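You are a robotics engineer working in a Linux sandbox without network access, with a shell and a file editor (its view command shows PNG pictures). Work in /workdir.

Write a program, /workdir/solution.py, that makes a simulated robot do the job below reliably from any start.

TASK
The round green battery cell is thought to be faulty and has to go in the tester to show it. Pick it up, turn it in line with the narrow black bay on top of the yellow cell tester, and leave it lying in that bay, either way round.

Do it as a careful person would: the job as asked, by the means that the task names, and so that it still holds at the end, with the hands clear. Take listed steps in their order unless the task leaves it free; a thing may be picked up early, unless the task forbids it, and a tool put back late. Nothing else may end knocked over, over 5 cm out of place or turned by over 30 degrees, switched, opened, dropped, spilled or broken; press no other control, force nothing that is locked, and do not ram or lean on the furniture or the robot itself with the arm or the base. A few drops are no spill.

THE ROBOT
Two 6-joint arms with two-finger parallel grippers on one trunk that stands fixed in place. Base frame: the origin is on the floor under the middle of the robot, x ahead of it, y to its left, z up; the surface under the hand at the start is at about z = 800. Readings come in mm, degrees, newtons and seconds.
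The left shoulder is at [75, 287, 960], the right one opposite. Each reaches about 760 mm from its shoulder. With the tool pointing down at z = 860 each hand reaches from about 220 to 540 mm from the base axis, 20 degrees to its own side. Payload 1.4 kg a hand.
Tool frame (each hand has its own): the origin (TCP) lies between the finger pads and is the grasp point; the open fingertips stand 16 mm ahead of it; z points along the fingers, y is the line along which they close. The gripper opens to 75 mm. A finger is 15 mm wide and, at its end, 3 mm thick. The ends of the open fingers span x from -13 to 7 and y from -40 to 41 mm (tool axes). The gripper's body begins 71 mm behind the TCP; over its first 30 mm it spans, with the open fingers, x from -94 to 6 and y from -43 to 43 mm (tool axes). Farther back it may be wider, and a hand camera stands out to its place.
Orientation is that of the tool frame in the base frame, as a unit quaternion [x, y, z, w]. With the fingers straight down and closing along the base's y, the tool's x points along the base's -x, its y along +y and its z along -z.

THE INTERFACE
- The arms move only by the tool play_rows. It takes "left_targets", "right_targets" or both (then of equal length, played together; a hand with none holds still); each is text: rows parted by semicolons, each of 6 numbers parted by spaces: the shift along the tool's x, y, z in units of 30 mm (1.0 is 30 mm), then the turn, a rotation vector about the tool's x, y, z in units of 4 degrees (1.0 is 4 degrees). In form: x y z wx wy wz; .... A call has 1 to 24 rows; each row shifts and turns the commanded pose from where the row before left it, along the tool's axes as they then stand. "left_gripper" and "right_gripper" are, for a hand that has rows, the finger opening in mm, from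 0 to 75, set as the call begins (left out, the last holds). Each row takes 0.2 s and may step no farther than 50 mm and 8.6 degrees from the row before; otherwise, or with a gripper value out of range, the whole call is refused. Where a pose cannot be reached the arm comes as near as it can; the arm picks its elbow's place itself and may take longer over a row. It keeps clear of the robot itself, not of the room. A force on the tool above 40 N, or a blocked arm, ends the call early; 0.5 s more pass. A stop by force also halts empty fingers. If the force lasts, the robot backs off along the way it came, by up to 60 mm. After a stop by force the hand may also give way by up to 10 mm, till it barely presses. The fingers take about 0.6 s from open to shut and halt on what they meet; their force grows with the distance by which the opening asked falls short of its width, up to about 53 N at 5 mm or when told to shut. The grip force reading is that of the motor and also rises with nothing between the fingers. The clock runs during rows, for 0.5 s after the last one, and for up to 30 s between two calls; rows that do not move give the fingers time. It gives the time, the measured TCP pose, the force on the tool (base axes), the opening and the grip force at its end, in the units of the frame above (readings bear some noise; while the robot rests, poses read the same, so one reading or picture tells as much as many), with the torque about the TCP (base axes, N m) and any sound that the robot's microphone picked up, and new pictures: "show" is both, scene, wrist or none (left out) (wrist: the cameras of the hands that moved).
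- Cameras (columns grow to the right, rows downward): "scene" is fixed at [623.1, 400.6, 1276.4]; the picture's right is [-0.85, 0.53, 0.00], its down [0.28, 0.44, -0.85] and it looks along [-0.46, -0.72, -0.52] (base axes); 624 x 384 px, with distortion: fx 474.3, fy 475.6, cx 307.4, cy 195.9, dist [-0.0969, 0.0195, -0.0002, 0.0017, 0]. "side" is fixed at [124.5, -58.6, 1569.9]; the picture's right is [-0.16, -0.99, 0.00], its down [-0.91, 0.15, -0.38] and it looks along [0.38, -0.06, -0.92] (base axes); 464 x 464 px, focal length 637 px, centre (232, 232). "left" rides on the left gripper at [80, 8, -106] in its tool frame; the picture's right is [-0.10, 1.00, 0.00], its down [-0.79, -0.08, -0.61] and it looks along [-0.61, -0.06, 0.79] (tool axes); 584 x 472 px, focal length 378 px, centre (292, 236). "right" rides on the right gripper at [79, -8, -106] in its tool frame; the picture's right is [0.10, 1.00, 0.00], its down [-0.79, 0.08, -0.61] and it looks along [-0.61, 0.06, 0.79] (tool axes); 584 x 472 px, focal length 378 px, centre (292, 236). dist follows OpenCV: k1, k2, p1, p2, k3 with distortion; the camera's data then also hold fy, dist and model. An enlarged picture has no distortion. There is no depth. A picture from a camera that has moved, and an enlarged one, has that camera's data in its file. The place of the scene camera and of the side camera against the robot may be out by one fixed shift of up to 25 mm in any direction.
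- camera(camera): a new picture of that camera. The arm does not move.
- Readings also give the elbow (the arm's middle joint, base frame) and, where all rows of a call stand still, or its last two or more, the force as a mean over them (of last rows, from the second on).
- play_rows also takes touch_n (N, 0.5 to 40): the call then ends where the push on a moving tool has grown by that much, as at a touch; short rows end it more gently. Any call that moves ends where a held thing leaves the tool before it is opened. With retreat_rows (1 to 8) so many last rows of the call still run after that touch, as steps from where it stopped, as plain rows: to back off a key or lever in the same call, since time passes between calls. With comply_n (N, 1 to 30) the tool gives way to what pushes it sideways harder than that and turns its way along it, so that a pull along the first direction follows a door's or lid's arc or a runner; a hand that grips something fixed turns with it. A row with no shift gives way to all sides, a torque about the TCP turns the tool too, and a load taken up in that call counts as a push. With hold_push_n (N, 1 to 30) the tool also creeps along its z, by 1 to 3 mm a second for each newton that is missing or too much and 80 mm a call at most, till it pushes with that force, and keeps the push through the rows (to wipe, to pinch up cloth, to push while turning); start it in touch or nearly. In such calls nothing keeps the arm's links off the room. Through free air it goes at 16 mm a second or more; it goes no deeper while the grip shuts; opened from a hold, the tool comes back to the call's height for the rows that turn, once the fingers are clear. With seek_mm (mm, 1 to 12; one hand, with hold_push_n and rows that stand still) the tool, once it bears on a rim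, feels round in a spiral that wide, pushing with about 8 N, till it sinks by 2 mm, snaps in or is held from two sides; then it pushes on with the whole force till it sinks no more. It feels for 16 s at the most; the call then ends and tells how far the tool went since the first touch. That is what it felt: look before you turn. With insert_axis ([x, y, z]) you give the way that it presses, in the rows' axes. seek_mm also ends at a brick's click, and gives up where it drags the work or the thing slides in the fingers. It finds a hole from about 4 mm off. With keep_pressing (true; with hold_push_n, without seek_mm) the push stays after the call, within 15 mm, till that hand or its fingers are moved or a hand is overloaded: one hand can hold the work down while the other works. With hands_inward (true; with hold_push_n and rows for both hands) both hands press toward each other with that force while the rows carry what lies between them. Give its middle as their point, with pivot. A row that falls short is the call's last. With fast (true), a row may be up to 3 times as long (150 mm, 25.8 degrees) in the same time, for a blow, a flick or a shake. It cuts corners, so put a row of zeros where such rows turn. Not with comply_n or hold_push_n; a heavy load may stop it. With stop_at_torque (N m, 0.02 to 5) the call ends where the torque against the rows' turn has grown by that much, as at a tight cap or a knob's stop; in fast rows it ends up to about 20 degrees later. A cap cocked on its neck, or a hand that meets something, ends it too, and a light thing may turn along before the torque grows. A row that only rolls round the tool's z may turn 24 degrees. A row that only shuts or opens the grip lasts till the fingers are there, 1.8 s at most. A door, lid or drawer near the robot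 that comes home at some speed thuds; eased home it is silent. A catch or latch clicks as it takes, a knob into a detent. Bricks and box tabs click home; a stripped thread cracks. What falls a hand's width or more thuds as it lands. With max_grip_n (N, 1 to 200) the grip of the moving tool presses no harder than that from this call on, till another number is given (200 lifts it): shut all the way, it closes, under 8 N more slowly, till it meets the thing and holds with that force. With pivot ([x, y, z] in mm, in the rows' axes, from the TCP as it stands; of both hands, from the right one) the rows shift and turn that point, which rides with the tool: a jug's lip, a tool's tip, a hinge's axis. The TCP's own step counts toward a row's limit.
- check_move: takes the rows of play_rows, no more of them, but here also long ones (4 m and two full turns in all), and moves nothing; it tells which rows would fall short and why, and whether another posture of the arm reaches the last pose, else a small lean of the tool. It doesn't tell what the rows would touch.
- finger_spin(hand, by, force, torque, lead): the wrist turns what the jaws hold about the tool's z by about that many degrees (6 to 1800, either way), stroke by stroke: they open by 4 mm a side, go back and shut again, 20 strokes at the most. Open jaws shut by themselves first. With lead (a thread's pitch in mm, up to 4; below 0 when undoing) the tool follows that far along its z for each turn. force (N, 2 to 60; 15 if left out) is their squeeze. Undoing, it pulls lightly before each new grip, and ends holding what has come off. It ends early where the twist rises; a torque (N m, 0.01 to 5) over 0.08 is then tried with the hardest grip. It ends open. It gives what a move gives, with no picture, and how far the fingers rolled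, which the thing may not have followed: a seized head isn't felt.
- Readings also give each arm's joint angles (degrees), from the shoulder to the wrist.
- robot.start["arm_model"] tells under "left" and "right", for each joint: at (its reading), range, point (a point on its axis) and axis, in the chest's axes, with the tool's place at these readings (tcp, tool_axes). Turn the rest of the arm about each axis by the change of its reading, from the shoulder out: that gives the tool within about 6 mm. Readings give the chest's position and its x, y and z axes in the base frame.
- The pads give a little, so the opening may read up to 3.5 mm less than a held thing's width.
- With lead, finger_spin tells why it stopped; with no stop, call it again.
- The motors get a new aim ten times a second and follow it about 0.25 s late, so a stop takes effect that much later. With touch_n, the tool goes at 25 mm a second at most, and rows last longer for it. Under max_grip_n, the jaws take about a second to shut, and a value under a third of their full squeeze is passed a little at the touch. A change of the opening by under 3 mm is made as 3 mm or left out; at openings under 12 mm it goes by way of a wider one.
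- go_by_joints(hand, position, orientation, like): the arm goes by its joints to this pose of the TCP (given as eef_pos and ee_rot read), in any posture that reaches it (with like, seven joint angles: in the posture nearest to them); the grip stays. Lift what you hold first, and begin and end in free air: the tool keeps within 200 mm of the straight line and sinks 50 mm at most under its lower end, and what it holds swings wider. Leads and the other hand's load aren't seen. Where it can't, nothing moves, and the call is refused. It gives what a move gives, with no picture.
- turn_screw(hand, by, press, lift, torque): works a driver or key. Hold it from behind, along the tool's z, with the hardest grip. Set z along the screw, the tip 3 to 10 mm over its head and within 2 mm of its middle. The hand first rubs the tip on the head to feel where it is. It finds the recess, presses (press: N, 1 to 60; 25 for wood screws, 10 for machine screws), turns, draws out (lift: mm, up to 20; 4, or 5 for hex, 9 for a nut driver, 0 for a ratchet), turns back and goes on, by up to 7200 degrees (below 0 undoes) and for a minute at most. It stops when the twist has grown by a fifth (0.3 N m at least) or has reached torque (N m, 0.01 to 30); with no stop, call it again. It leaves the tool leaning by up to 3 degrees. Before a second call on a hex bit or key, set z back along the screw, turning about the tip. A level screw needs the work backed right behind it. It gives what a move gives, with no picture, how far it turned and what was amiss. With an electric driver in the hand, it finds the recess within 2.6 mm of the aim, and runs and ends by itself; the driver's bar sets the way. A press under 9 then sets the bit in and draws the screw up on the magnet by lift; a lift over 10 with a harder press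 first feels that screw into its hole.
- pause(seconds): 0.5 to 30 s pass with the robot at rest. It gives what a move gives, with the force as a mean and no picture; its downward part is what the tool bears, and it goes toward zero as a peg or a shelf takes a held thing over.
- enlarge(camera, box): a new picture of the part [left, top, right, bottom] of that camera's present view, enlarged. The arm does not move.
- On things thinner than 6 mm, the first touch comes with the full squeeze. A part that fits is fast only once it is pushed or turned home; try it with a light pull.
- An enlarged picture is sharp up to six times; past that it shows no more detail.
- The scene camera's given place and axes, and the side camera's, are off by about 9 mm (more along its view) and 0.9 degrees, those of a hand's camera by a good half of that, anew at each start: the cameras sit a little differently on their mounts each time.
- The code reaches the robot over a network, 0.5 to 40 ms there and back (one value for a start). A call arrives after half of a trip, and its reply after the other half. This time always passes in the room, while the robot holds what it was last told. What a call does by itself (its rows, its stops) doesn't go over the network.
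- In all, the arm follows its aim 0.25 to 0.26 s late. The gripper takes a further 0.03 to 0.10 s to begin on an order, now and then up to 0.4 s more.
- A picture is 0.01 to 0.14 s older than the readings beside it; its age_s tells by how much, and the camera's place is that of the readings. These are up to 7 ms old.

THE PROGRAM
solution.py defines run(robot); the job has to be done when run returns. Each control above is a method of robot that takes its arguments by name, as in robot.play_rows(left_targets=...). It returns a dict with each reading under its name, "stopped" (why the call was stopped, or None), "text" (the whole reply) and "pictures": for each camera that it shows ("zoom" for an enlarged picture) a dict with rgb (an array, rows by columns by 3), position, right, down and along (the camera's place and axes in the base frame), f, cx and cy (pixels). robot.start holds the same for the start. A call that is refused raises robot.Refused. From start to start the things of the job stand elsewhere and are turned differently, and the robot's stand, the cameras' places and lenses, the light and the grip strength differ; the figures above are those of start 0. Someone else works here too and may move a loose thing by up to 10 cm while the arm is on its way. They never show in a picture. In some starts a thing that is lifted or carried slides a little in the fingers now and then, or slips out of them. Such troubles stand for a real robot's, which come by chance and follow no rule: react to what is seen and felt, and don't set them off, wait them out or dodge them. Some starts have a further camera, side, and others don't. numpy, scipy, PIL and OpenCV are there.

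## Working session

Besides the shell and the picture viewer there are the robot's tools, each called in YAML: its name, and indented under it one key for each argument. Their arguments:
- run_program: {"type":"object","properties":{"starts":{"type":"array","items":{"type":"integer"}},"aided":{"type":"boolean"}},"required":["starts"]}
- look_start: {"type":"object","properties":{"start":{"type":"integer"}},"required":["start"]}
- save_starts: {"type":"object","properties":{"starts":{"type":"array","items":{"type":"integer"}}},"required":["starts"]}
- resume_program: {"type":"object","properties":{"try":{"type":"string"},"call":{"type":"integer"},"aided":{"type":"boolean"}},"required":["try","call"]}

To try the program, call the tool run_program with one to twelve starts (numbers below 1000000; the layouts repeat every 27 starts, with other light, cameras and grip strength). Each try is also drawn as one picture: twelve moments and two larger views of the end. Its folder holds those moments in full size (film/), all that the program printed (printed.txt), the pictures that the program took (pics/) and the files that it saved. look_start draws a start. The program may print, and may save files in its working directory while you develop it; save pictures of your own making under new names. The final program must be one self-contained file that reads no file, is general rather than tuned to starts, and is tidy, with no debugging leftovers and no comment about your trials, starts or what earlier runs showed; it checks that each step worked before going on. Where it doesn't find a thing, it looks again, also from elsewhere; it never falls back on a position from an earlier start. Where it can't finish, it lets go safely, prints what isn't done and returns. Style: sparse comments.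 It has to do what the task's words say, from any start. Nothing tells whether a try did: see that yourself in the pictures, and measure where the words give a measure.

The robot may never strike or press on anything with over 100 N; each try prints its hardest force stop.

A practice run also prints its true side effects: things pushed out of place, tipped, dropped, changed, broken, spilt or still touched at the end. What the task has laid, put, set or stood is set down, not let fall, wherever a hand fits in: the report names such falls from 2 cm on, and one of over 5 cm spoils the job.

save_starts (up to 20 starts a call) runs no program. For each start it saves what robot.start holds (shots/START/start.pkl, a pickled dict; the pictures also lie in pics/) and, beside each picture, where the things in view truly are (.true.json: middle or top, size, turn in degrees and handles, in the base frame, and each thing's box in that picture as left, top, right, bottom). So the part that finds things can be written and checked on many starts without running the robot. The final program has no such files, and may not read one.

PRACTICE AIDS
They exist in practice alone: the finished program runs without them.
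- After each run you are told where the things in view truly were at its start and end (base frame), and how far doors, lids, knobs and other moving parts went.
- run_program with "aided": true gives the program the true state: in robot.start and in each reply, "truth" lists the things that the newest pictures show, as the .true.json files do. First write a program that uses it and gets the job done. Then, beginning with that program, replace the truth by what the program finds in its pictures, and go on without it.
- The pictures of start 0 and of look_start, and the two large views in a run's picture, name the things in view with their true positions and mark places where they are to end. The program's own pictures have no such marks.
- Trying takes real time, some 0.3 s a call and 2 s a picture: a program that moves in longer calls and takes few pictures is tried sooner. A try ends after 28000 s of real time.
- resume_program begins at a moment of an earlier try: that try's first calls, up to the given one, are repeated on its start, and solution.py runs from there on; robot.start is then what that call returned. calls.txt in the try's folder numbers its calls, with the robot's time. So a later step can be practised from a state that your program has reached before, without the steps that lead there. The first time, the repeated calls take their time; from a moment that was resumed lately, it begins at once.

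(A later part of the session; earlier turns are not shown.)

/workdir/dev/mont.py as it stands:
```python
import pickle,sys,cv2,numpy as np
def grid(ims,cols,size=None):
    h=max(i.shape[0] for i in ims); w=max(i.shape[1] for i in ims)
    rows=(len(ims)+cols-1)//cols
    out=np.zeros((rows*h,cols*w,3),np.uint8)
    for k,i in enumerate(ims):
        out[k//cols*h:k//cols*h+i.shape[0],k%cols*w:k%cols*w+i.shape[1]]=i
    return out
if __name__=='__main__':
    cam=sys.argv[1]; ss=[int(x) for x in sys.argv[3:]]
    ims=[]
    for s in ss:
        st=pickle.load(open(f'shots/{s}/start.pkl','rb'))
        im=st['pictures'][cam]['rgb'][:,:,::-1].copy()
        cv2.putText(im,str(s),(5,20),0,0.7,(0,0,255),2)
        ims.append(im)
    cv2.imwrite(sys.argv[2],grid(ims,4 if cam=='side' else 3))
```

View /workdir/runs/004_start0/film.png

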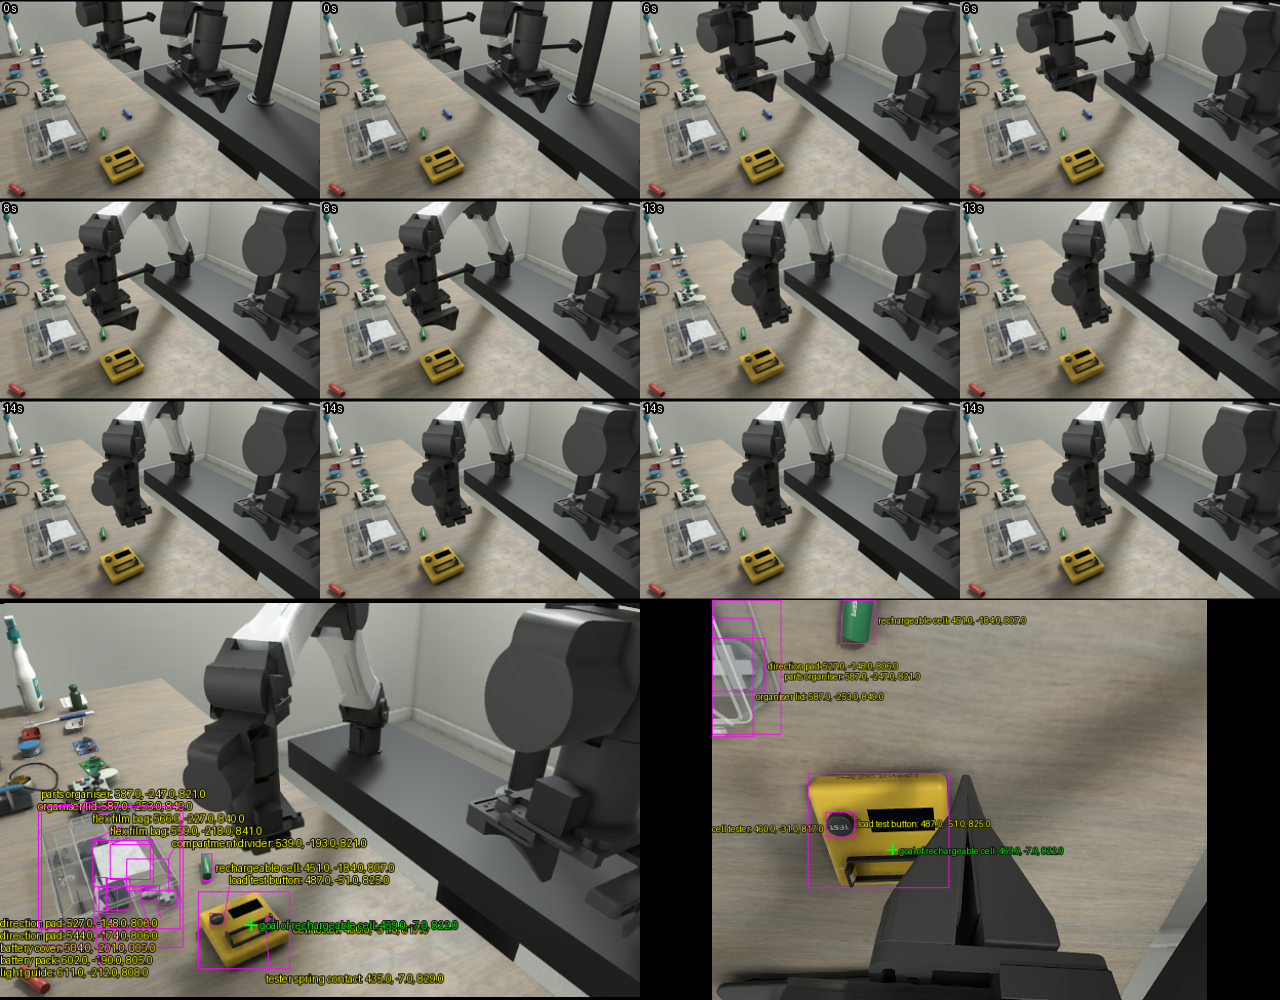

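```bash
cd /workdir; cat > dev/kin.py <<'E'
import numpy as np, pickle
from scipy.spatial.transform import Rotation as Rot
def rotv(w):
    a=np.linalg.norm(w)
    if a<1e-12: return np.eye(3)
    k=w/a; K=np.array([[0,-k[2],k[1]],[k[2],0,-k[0]],[-k[1],k[0],0]])
    return np.eye(3)+np.sin(a)*K+(1-np.cos(a))*K@K
J=[0,1,3,4,5,6]
class Kin:
    def __init__(s,start,h):
        m=start['arm_model'][h]; C=np.array(start['chest axes']).T; c=np.array(start['chest position'])
        s.at=np.array(m['at'])[J]; s.rng=np.array(m['range'])[J]
        s.pt=np.array(m['point'])[J]@C.T+c; s.ax=np.array(m['axis'])[J]@C.T; s.ax/=np.linalg.norm(s.ax,axis=1)[:,None]
        s.p=C@m['tcp']+c; s.R=Rot.from_matrix(C@np.array(m['tool_axes']).T).as_matrix()
    def fk(s,q,jac=False):
        R=np.eye(3); t=np.zeros(3); A=[];P=[]
        for a,p,d in zip(s.ax,s.pt,np.radians(q-s.at)):
            A.append(R@a); P.append(R@p+t)
            Q=rotv(a*d); t=t+R@(p-Q@p); R=R@Q
        p=R@s.p+t
        if jac:
            A=np.array(A);P=np.array(P)
            return p,R@s.R,np.vstack([np.cross(A,p-P).T,A.T])
        return p,R@s.R
    def ik(s,p,R,q=None,margin=0):
        q=np.array(s.at if q is None else q,float)
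        W=np.array([1,1,1,200,200,200.])
        for i in range(60):
            a,B,Jm=s.fk(q,True)
            e=np.r_[p-a,Rot.from_matrix(R@B.T).as_rotvec()]*W
            if np.abs(e).max()<1e-2: break
            Jw=Jm*W[:,None]
            d=np.degrees(np.linalg.solve(Jw.T@Jw+25*np.eye(6),Jw.T@e))
            d*=min(1,25/np.abs(d).max())
            q=np.clip(q+d,s.rng[:,0]+margin,s.rng[:,1]-margin)
        return q,np.linalg.norm(e)
DOWN=np.diag([-1.,1,-1])
def tool(yaw,tilt):
    return Rot.from_euler('z',yaw,degrees=True).as_matrix()@Rot.from_euler('y',-tilt,degrees=True).as_matrix()@DOWN
if __name__=='__main__':
    st=pickle.load(open('shots/0/start.pkl','rb'))
    k=Kin(st,'right')
    print(k.fk(np.array([27.3, 37.5, 54.0, 85.8, 89.5, 27.3]))[0], k.fk(np.array([34.7, 37.0, 77.4, 66.0, 89.7, -44.8]))[0])
    for tilt in(0,10,20,30,40):
        print('tilt',tilt,tool(0,tilt)[:,2].round(2))
        for z in(815,840,870,900,950,1000):
            ok=[r for r in range(50,800,10) if k.ik(np.array([60+r,-300,z]),tool(0,tilt),margin=4)[1]<0.5]
            print('  z',z,min(ok),max(ok))
E
python3 dev/kin.py; python3 - <<'E'
import cv2,sys
sys.path.insert(0,'/workdir/dev')
from mont import grid
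d='/workdir/runs/004_start0/pics/'
cv2.imwrite('/workdir/dev/m1.png',grid([cv2.imread(d+n+'.png') for n in ['008_right','009_zoom','011_zoom','012_right','013_zoom','014_right','016_right','018_zoom']],3))
E
```

```text
[405.18597329 -97.69264643 981.30585741] [ 401.06521226 -100.71214146  884.02664881]
tilt 0 [ 0.  0. -1.]
  z 815 50 480
  z 840 50 470
  z 870 50 460
  z 900 50 440
  z 950 50 400
  z 1000 130 320
tilt 10 [ 0.17  0.   -0.98]
  z 815 50 520
  z 840 50 520
  z 870 50 510
  z 900 50 490
  z 950 50 470
  z 1000 100 420
tilt 20 [ 0.34  0.   -0.94]
  z 815 100 560
  z 840 50 560
  z 870 50 550
  z 900 50 540
  z 950 50 520
  z 1000 80 490
tilt 30 [ 0.5   0.   -0.87]
  z 815 160 610
  z 840 80 600
  z 870 70 590
  z 900 50 590
  z 950 50 570
  z 1000 70 540
tilt 40 [ 0.64  0.   -0.77]
  z 815 220 650
  z 840 190 640
  z 870 120 640
  z 900 100 630
  z 950 60 610
  z 1000 60 590
```

View /workdir/dev/m1.png

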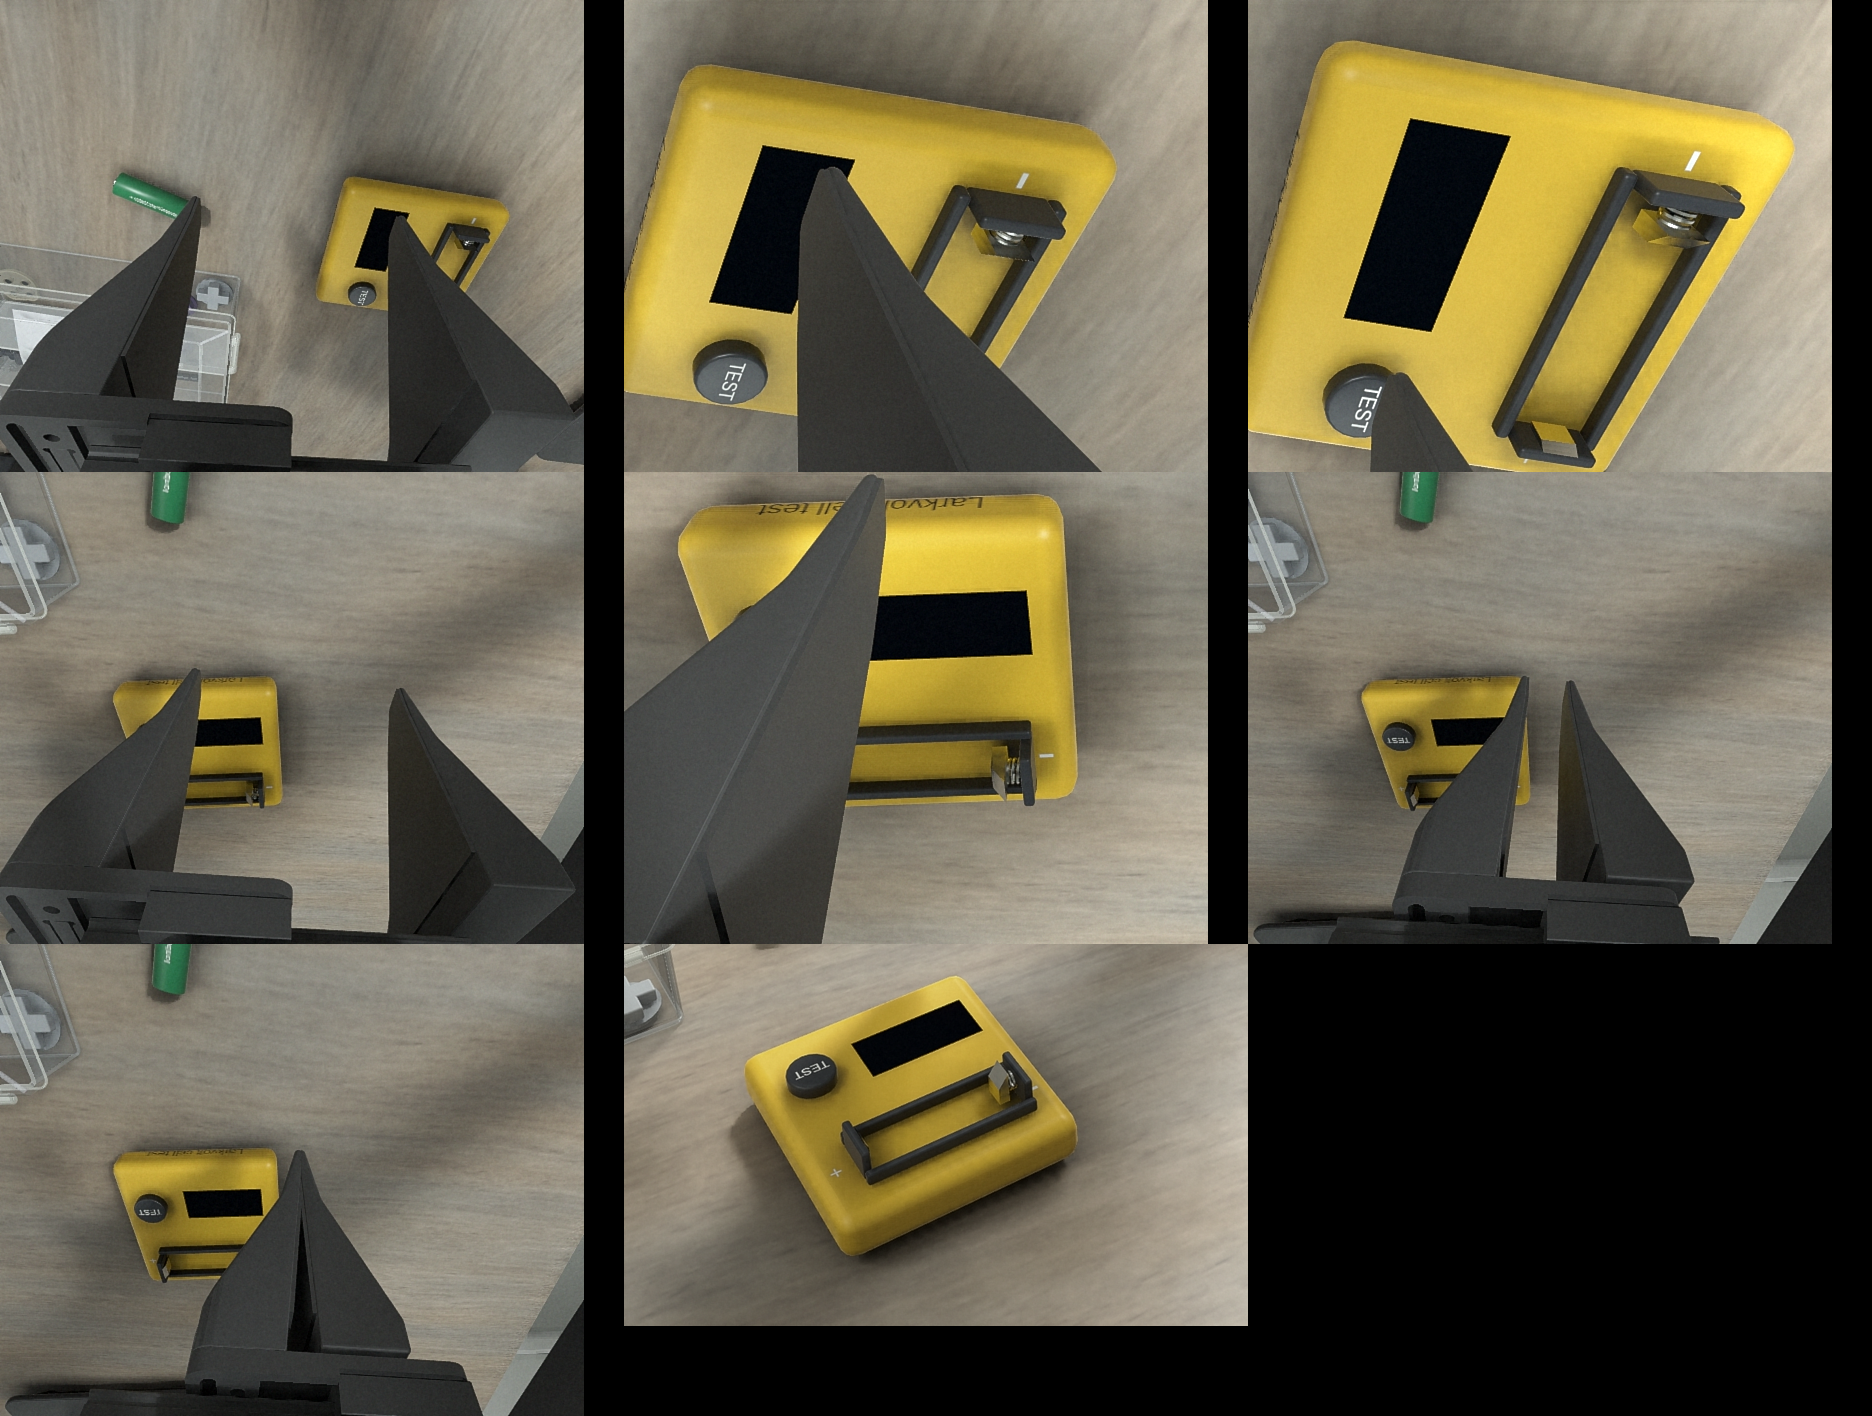

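```bash
cd /workdir; python3 - <<'E'
import pickle,os
import numpy as np
from scipy.spatial.transform import Rotation as Rot
for s in range(0,60,4):
    st=pickle.load(open(f'shots/{s}/start.pkl','rb'))
    o=[]
    for h in('left','right'):
        c=st['pictures'][h]; R=Rot.from_quat(st[h+'_ee_rot']).as_matrix()
        o+=[c['rgb'].shape,c['f'],c['cx'],c['cy'],c.get('dist'),(R.T@(c['position']-st[h+'_eef_pos'])).round(1),(R.T@c['along']).round(3)]
    print(s,*o, st['pictures']['scene']['rgb'].shape,st['pictures']['scene']['f'],st['pictures']['scene'].get('model'),st['chest position'])
E
cat > dev/exp_head.py <<'E'
import time
def pose(r,h): return np.array(r[h+'_eef_pos'],float), Rot.from_quat(r[h+'_ee_rot']).as_matrix()
def rows_between(p0,R0,p1,R1,step=30,turn=7):
    w=Rot.from_matrix(R0.T@R1).as_rotvec()
    n=max(1,int(np.ceil(max(np.linalg.norm(p1-p0)/step,np.degrees(np.linalg.norm(w))/turn))))
    out=[];R=R0
    for k in range(n):
        out.append(np.r_[R.T@(p1-p0)/n/30,np.degrees(w)/n/4]); R=R@Rot.from_rotvec(w/n).as_matrix()
    return out
def txt(rows): return '; '.join(' '.join('%.5f'%v for v in r) for r in rows)
def extra(r): return [l for l in r['text'].split('\n') if not l.startswith(('left_','right_','chest','time_s')) and 'joints allow' not in l]
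class Exp:
    def __init__(s,robot):
        s.robot=robot; s.r=robot.start; s.log=[]
        s.cmd={h:pose(s.r,h) for h in('left','right')}
        s.kin={h:Kin(robot.start,h) for h in('left','right')}
        s.th={t['name']:t for t in robot.start.get('truth',[])}
    def rec(s,tag,h,r):
        s.r=r
        s.log.append(dict(tag=tag,h=h,cmd=s.cmd[h],r={k:v for k,v in r.items() if k not in('pictures',)}))
        p,R=s.cmd[h]; q,Q=pose(r,h)
        print(tag,h,'cmd',np.round(p,1),'err',np.round(q-p,1),np.round(Rot.from_matrix(Q@R.T).as_rotvec(degrees=True),2),r['stopped'],r[h+'_contact_force'],r[h+'_joint angles'],r[h+'_opening'],r['time_s'],*extra(r))
    def go(s,h,p,R,tag='',still=0,step=30,**kw):
        p=np.array(p,float)
        rows=rows_between(*s.cmd[h],p,R,step=step)+[np.zeros(6)]*still
        r=s.robot.play_rows(**{h+'_targets':txt(rows)},**kw)
        s.cmd[h]=(p,R); s.rec(tag,h,r)
        return r
    def jgo(s,h,p,R,tag='jgo'):
        r=s.robot.go_by_joints(hand=h,position=[float(x) for x in p],orientation=[float(x) for x in Rot.from_matrix(R).as_quat()])
        s.cmd[h]=(np.array(p,float),R); s.rec(tag,h,r)
        return r
    def zoom(s,cam,pt,half,c=None):
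        c=c or s.r['pictures'][cam]
        d=pt-c['position']; u=c['cx']+c['f']*(d@c['right'])/(d@c['along']); v=c['cy']+c['f']*(d@c['down'])/(d@c['along'])
        H,W=c['rgb'].shape[:2]; hh=half*H/W
        u=np.clip(u,half,W-half); v=np.clip(v,hh,H-hh)
        return s.robot.enlarge(camera=cam,box=[int(u-half),int(v-hh),int(u+half),int(v+hh)])
    def save(s): pickle.dump(s.log,open('log.pkl','wb'))
E
cat > dev/e2.py <<'E'
def run(robot):
    e=Exp(robot); b=np.array(e.th['tester bay']['top'])
    e.jgo('left',[260,330,960],DOWN)
    h='right'; R=tool(0,10); p=b+[-20,-20,70]
    e.jgo(h,p,R)
    e.go(h,p,R,'still'); e.go(h,p,R,'still',still=5)
    for ax in range(3):
        for k in list(range(2,17,2))+list(range(14,-17,-2))+list(range(-14,1,2)):
            e.go(h,p+np.eye(3)[ax]*k,R,'ax%d'%ax)
    for ax in range(3):
        for k in [1,2,3,4,3,2,1,0,-1,-2,-3,-4,-3,-2,-1,0]:
            e.go(h,p,Rot.from_rotvec(np.eye(3)[ax]*k,degrees=True).as_matrix()@R,'rot%d'%ax)
    e.save()
E
mk(){ (sed '/^if __name__/,$d' dev/kin.py; cat dev/exp_head.py $1) > solution.py; }; mk dev/e2.py
```

```text
0 (472, 584, 3) 378.5 292.0 236.0 None [  79.7    7.9 -107. ] [-0.609 -0.06   0.791] (472, 584, 3) 378.5 292.0 236.0 None [  78.8   -8.8 -107.1] [-0.608  0.06   0.792] (384, 624, 3) 474.3 radial [0.1, -0.1, 960.0]
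4 (472, 584, 3) 378.5 292.0 236.0 None [  79.7    8.1 -107. ] [-0.61  -0.061  0.79 ] (472, 584, 3) 378.5 292.0 236.0 None [  79.7   -8.8 -106.9] [-0.609  0.059  0.791] (384, 624, 3) 474.3 radial [-0.1, -0.2, 960.0]
8 (472, 584, 3) 378.5 292.0 236.0 None [  79.2    7.7 -107. ] [-0.609 -0.058  0.791] (472, 584, 3) 378.5 292.0 236.0 None [  80.    -8.5 -106.7] [-0.609  0.061  0.791] (384, 624, 3) 474.3 radial [0.1, 0.1, 959.8]
12 (472, 584, 3) 378.5 292.0 236.0 None [  79.6    7.7 -106.9] [-0.61  -0.059  0.791] (472, 584, 3) 378.5 292.0 236.0 None [  80.1   -7.6 -106.8] [-0.609  0.06   0.791] (384, 624, 3) 474.3 radial [0.1, 0.1, 960.1]
16 (472, 584, 3) 378.5 292.0 236.0 None [  79.3    7.9 -106.9] [-0.609 -0.06   0.791] (472, 584, 3) 378.5 292.0 236.0 None [  78.8   -8.2 -106.7] [-0.61  0.06  0.79] (384, 624, 3) 474.3 radial [-0.0, 0.0, 960.0]
20 (472, 584, 3) 378.5 292.0 236.0 None [  79.7    8.  -107.1] [-0.609 -0.06   0.791] (472, 584, 3) 378.5 292.0 236.0 None [  78.7   -7.8 -106.6] [-0.609  0.059  0.791] (384, 624, 3) 425.5 radial [-0.1, -0.2, 960.1]
24 (472, 584, 3) 378.5 292.0 236.0 None [  77.5    7.9 -105. ] [-0.609 -0.06   0.791] (472, 584, 3) 378.5 292.0 236.0 None [  80.3   -6.9 -107.1] [-0.609  0.061  0.791] (384, 624, 3) 474.3 radial [-0.3, -0.2, 960.0]
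28 (472, 584, 3) 378.5 292.0 236.0 None [  79.3    8.1 -107. ] [-0.608 -0.061  0.791] (472, 584, 3) 378.5 292.0 236.0 None [  78.7   -8.1 -106.7] [-0.609  0.061  0.791] (384, 624, 3) 474.3 radial [-0.0, -0.1, 960.1]
32 (472, 584, 3) 378.5 292.0 236.0 None [  79.3    7.8 -106.9] [-0.608 -0.058  0.792] (472, 584, 3) 378.5 292.0 236.0 None [  79.9   -6.6 -107. ] [-0.608  0.061  0.791] (384, 624, 3) 474.3 radial [-0.1, 0.1, 959.9]
36 (472, 584, 3) 378.5 292.0 236.0 None [  79.3    7.6 -106.8] [-0.609 -0.06   0.791] (472, 584, 3) 378.5 292.0 236.0 None [  79.7   -7.  -106.6] [-0.611  0.059  0.79 ] (384, 624, 3) 474.3 radial [0.0, -0.1, 959.9]
40 (472, 584, 3) 378.5 292.0 236.0 None [  79.5    7.8 -107.1] [-0.611 -0.059  0.79 ] (472, 584, 3) 378.5 292.0 236.0 None [  80.3   -8.  -107. ] [-0.61  0.06  0.79] (384, 624, 3) 437.0 radial [0.1, 0.0, 959.9]
44 (472, 584, 3) 378.5 292.0 236.0 None [  79.3    7.8 -107.1] [-0.609 -0.059  0.791] (472, 584, 3) 378.5 292.0 236.0 None [  78.5   -7.4 -106.7] [-0.61   0.059  0.79 ] (384, 624, 3) 474.3 radial [0.0, -0.0, 959.9]
48 (472, 584, 3) 378.5 292.0 236.0 None [  79.2    7.9 -107.4] [-0.609 -0.059  0.791] (472, 584, 3) 378.5 292.0 236.0 None [  81.1   -7.7 -106.8] [-0.61   0.061  0.79 ] (384, 624, 3) 438.1 radial [0.1, -0.2, 960.0]
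52 (472, 584, 3) 378.5 292.0 236.0 None [  79.2    8.  -107.3] [-0.609 -0.061  0.791] (472, 584, 3) 378.5 292.0 236.0 None [  79.3   -6.7 -106.9] [-0.61   0.061  0.79 ] (384, 624, 3) 445.5 radial [-0.0, -0.0, 959.9]
56 (472, 584, 3) 378.5 292.0 236.0 None [  79.6    7.8 -107. ] [-0.609 -0.06   0.791] (472, 584, 3) 378.5 292.0 236.0 None [  78.7   -8.2 -106.8] [-0.608  0.06   0.792] (384, 624, 3) 474.3 radial [0.1, 0.0, 960.1]
```

run_program:
  starts: [0]
  aided: true

```text
start 0: the program ran to its end; ended at 110 s after 148 calls; force stops 0; side effects: none; picture: runs/005_start0/film.png
truly, at the start (base frame, mm): rechargeable cell middle [451.0, -184.0, 807.0], turned -108.0 degrees; tester bay top [459.0, -7.0, 822.0], turned 0.0 degrees; rechargeable cell middle [340.0, -241.0, 807.0], turned -90.0 degrees; tester spring contact middle [435.0, -7.0, 829.0], slid to -0.0 (shut 0.0, open 4.0); cell tester middle [460.0, -31.0, 817.0], turned 0.0 degrees; compartment divider middle [539.0, -193.0, 821.0], turned -90.0 degrees; flex film bag middle [559.0, -218.0, 841.0], its own corners [[534.0, -181.0, 842.0], [538.0, -258.0, 837.0], [577.0, -248.0, 842.0], [586.0, -184.0, 841.0]], 100% lying open; compartment divider middle [539.0, -309.0, 821.0], turned -90.0 degrees; flex film bag middle [566.0, -227.0, 840.0], its own corners [[531.0, -176.0, 841.0], [534.0, -273.0, 835.0], [598.0, -276.0, 841.0], [602.0, -183.0, 837.0]], 100% lying open; direction pad middle [527.0, -148.0, 806.0], turned -90.0 degrees; large two-key contact pad middle [533.0, -338.0, 806.0], turned -90.0 degrees; round four-way contact pad middle [548.0, -293.0, 803.0], turned -90.0 degrees; direction pad middle [544.0, -174.0, 806.0], turned -65.0 degrees; load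 test button middle [487.0, -51.0, 825.0], slid to -0.0 (shut 0.0, open 3.0); organiser lid middle [587.0, -253.0, 849.0], turned to -0.0 degrees (shut 0.0, open 185.0); wide four-key contact pad middle [545.0, -340.0, 803.0], turned -90.0 degrees
truly, at the end (base frame, mm): rechargeable cell middle [451.0, -184.0, 807.0], turned -108.0 degrees; tester bay top [459.0, -7.0, 822.0], turned 0.0 degrees; tester spring contact middle [435.0, -7.0, 829.0], slid to -0.0 (shut 0.0, open 4.0); cell tester middle [460.0, -31.0, 817.0], turned 0.0 degrees; load test button middle [487.0, -51.0, 825.0], slid to -0.0 (shut 0.0, open 3.0); direction pad middle [527.0, -148.0, 806.0], turned -90.0 degrees; direction pad middle [544.0, -174.0, 806.0], turned -65.0 degrees; compartment divider middle [539.0, -193.0, 821.0], turned -90.0 degrees; flex film bag middle [559.0, -218.0, 841.0], its own corners [[534.0, -181.0, 842.0], [538.0, -258.0, 837.0], [577.0, -248.0, 842.0], [586.0, -184.0, 841.0]], 100% lying open; flex film bag middle [566.0, -227.0, 840.0], its own corners [[531.0, -176.0, 841.0], [534.0, -273.0, 835.0], [598.0, -276.0, 841.0], [602.0, -183.0, 837.0]], 100% lying open; battery cover middle [584.0, -201.0, 805.0], turned -91.0 degrees; battery pack middle [602.0, -190.0, 805.0], turned -89.0 degrees; rechargeable cell middle [340.0, -241.0, 807.0], turned -90.0 degrees; light guide middle [611.0, -212.0, 808.0], turned -90.0 degrees; pry tool middle [613.0, -205.0, 803.0], turned -90.0 degrees; mini screwdriver middle [637.0, -197.0, 805.0], turned -90.0 degrees
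truly, parts that move: tester spring contact slides from 0 (shut) to 4 (open) mm: -0 at the start, -0 to -0 on the way, -0 at the end; load test button slides from 0 (shut) to 3 (open) mm: -0 at the start, -0 to -0 on the way, -0 at the end; organiser lid turns from 0 (shut) to 185 (open) degrees: -0 at the start, -0 to -0 on the way, -0 at the end
 right cmd [439. -27. 892.] err [-0.9  0.6  4.2] [ 0.23 -0.91  0.02] None [-7.3, -3.6, -1.4] [35.0, 46.7, 0.0, 57.2, 67.1, 96.1, 34.5] 75.0 97.9
rot2 right cmd [439. -27. 892.] err [0.  0.5 4.3] [ 0.16 -0.91 -0.07] None [-5.5, -3.3, -0.7] [35.0, 47.0, 0.0, 56.5, 67.4, 96.0, 33.6] 75.0 98.6
rot2 right cmd [439. -27. 892.] err [ 0.5 -0.5  4.3] [-0.02 -0.79 -0.28] None [-9.6, -6.0, -1.4] [34.9, 47.0, 0.0, 56.5, 67.4, 96.0, 32.6] 75.0 99.3
rot2 right cmd [439. -27. 892.] err [ 0.4 -0.7  4. ] [ 0.11 -0.44 -0.23] None [-3.3, -1.6, -0.7] [34.8, 47.4, 0.0, 56.0, 67.8, 95.4, 31.7] 75.0 100.1
rot2 right cmd [439. -27. 892.] err [ 1.1 -0.2  2.3] [ 0.05 -0.45 -0.43] None [7.1, 4.9, 0.5] [34.8, 47.6, 0.0, 56.0, 67.4, 95.5, 30.9] 75.0 100.8
rot2 right cmd [439. -27. 892.] err [ 0.7 -0.2  1.8] [ 0.07 -0.32  0.23] None [2.3, 2.0, 1.6] [34.8, 47.6, 0.0, 56.1, 67.4, 95.3, 31.1] 75.0 101.5
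rot2 right cmd [439. -27. 892.] err [ 0.2 -0.2  1.8] [ 0.26 -0.09  0.32] None [-1.9, -0.1, -0.1] [34.7, 47.6, 0.0, 56.1, 67.6, 95.2, 32.0] 75.0 102.3
rot2 right cmd [439. -27. 892.] err [-1.  -0.6  1. ] [-0.01  0.13  0.38] None [-7.7, -5.1, -2.1] [34.8, 47.6, 0.0, 56.2, 67.9, 95.4, 33.0] 75.0 103.1
rot2 right cmd [439. -27. 892.] err [-0.6 -0.2  1.1] [0.31 0.13 0.37] None [-2.5, -2.0, -1.2] [34.7, 47.6, 0.0, 56.2, 67.8, 95.4, 34.0] 75.0 103.8
rot2 right cmd [439. -27. 892.] err [-0.4  0.3  1.2] [0.36 0.01 0.8 ] None [0.9, 0.0, 0.7] [34.7, 47.6, 0.0, 56.1, 67.8, 95.4, 34.6] 75.0 104.5
rot2 right cmd [439. -27. 892.] err [0.  1.5 1.6] [ 0.38 -0.1   0.31] None [6.5, 4.4, 1.4] [34.8, 47.8, 0.0, 55.8, 68.0, 95.7, 36.1] 75.0 105.2
rot2 right cmd [439. -27. 892.] err [-0.7  2.4  1.6] [0.32 0.01 0.61] None [6.5, 3.5, 1.5] [34.9, 47.8, 0.0, 55.8, 68.2, 95.8, 37.0] 75.0 106.1
rot2 right cmd [439. -27. 892.] err [-0.9  1.4  1.4] [0.4  0.23 0.81] None [0.4, -0.3, 0.6] [34.7, 47.8, 0.0, 55.8, 68.4, 95.8, 37.6] 75.0 106.8
rot2 right cmd [439. -27. 892.] err [-2.   1.2 -2.7] [ 0.17  0.24 -0.21] None [3.0, 2.7, 0.9] [34.8, 47.8, 0.0, 56.8, 67.6, 95.8, 37.6] 75.0 107.5
rot2 right cmd [439. -27. 892.] err [-0.9  1.   0.1] [ 0.21  0.13 -0.4 ] None [-4.1, -3.0, -1.1] [34.8, 47.8, 0.0, 56.1, 68.0, 95.8, 36.8] 75.0 108.2
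rot2 right cmd [439. -27. 892.] err [-0.9  0.7  0.5] [ 0.1   0.13 -0.14] None [-10.2, -6.7, -2.6] [34.8, 47.8, 0.0, 56.0, 68.1, 95.7, 35.5] 75.0 108.9
rot2 right cmd [439. -27. 892.] err [0.  0.8 1. ] [ 0.04 -0.21 -0.46] None [2.8, 2.4, 1.6] [34.8, 47.8, 0.0, 55.9, 67.9, 95.8, 34.9] 75.0 109.7
```

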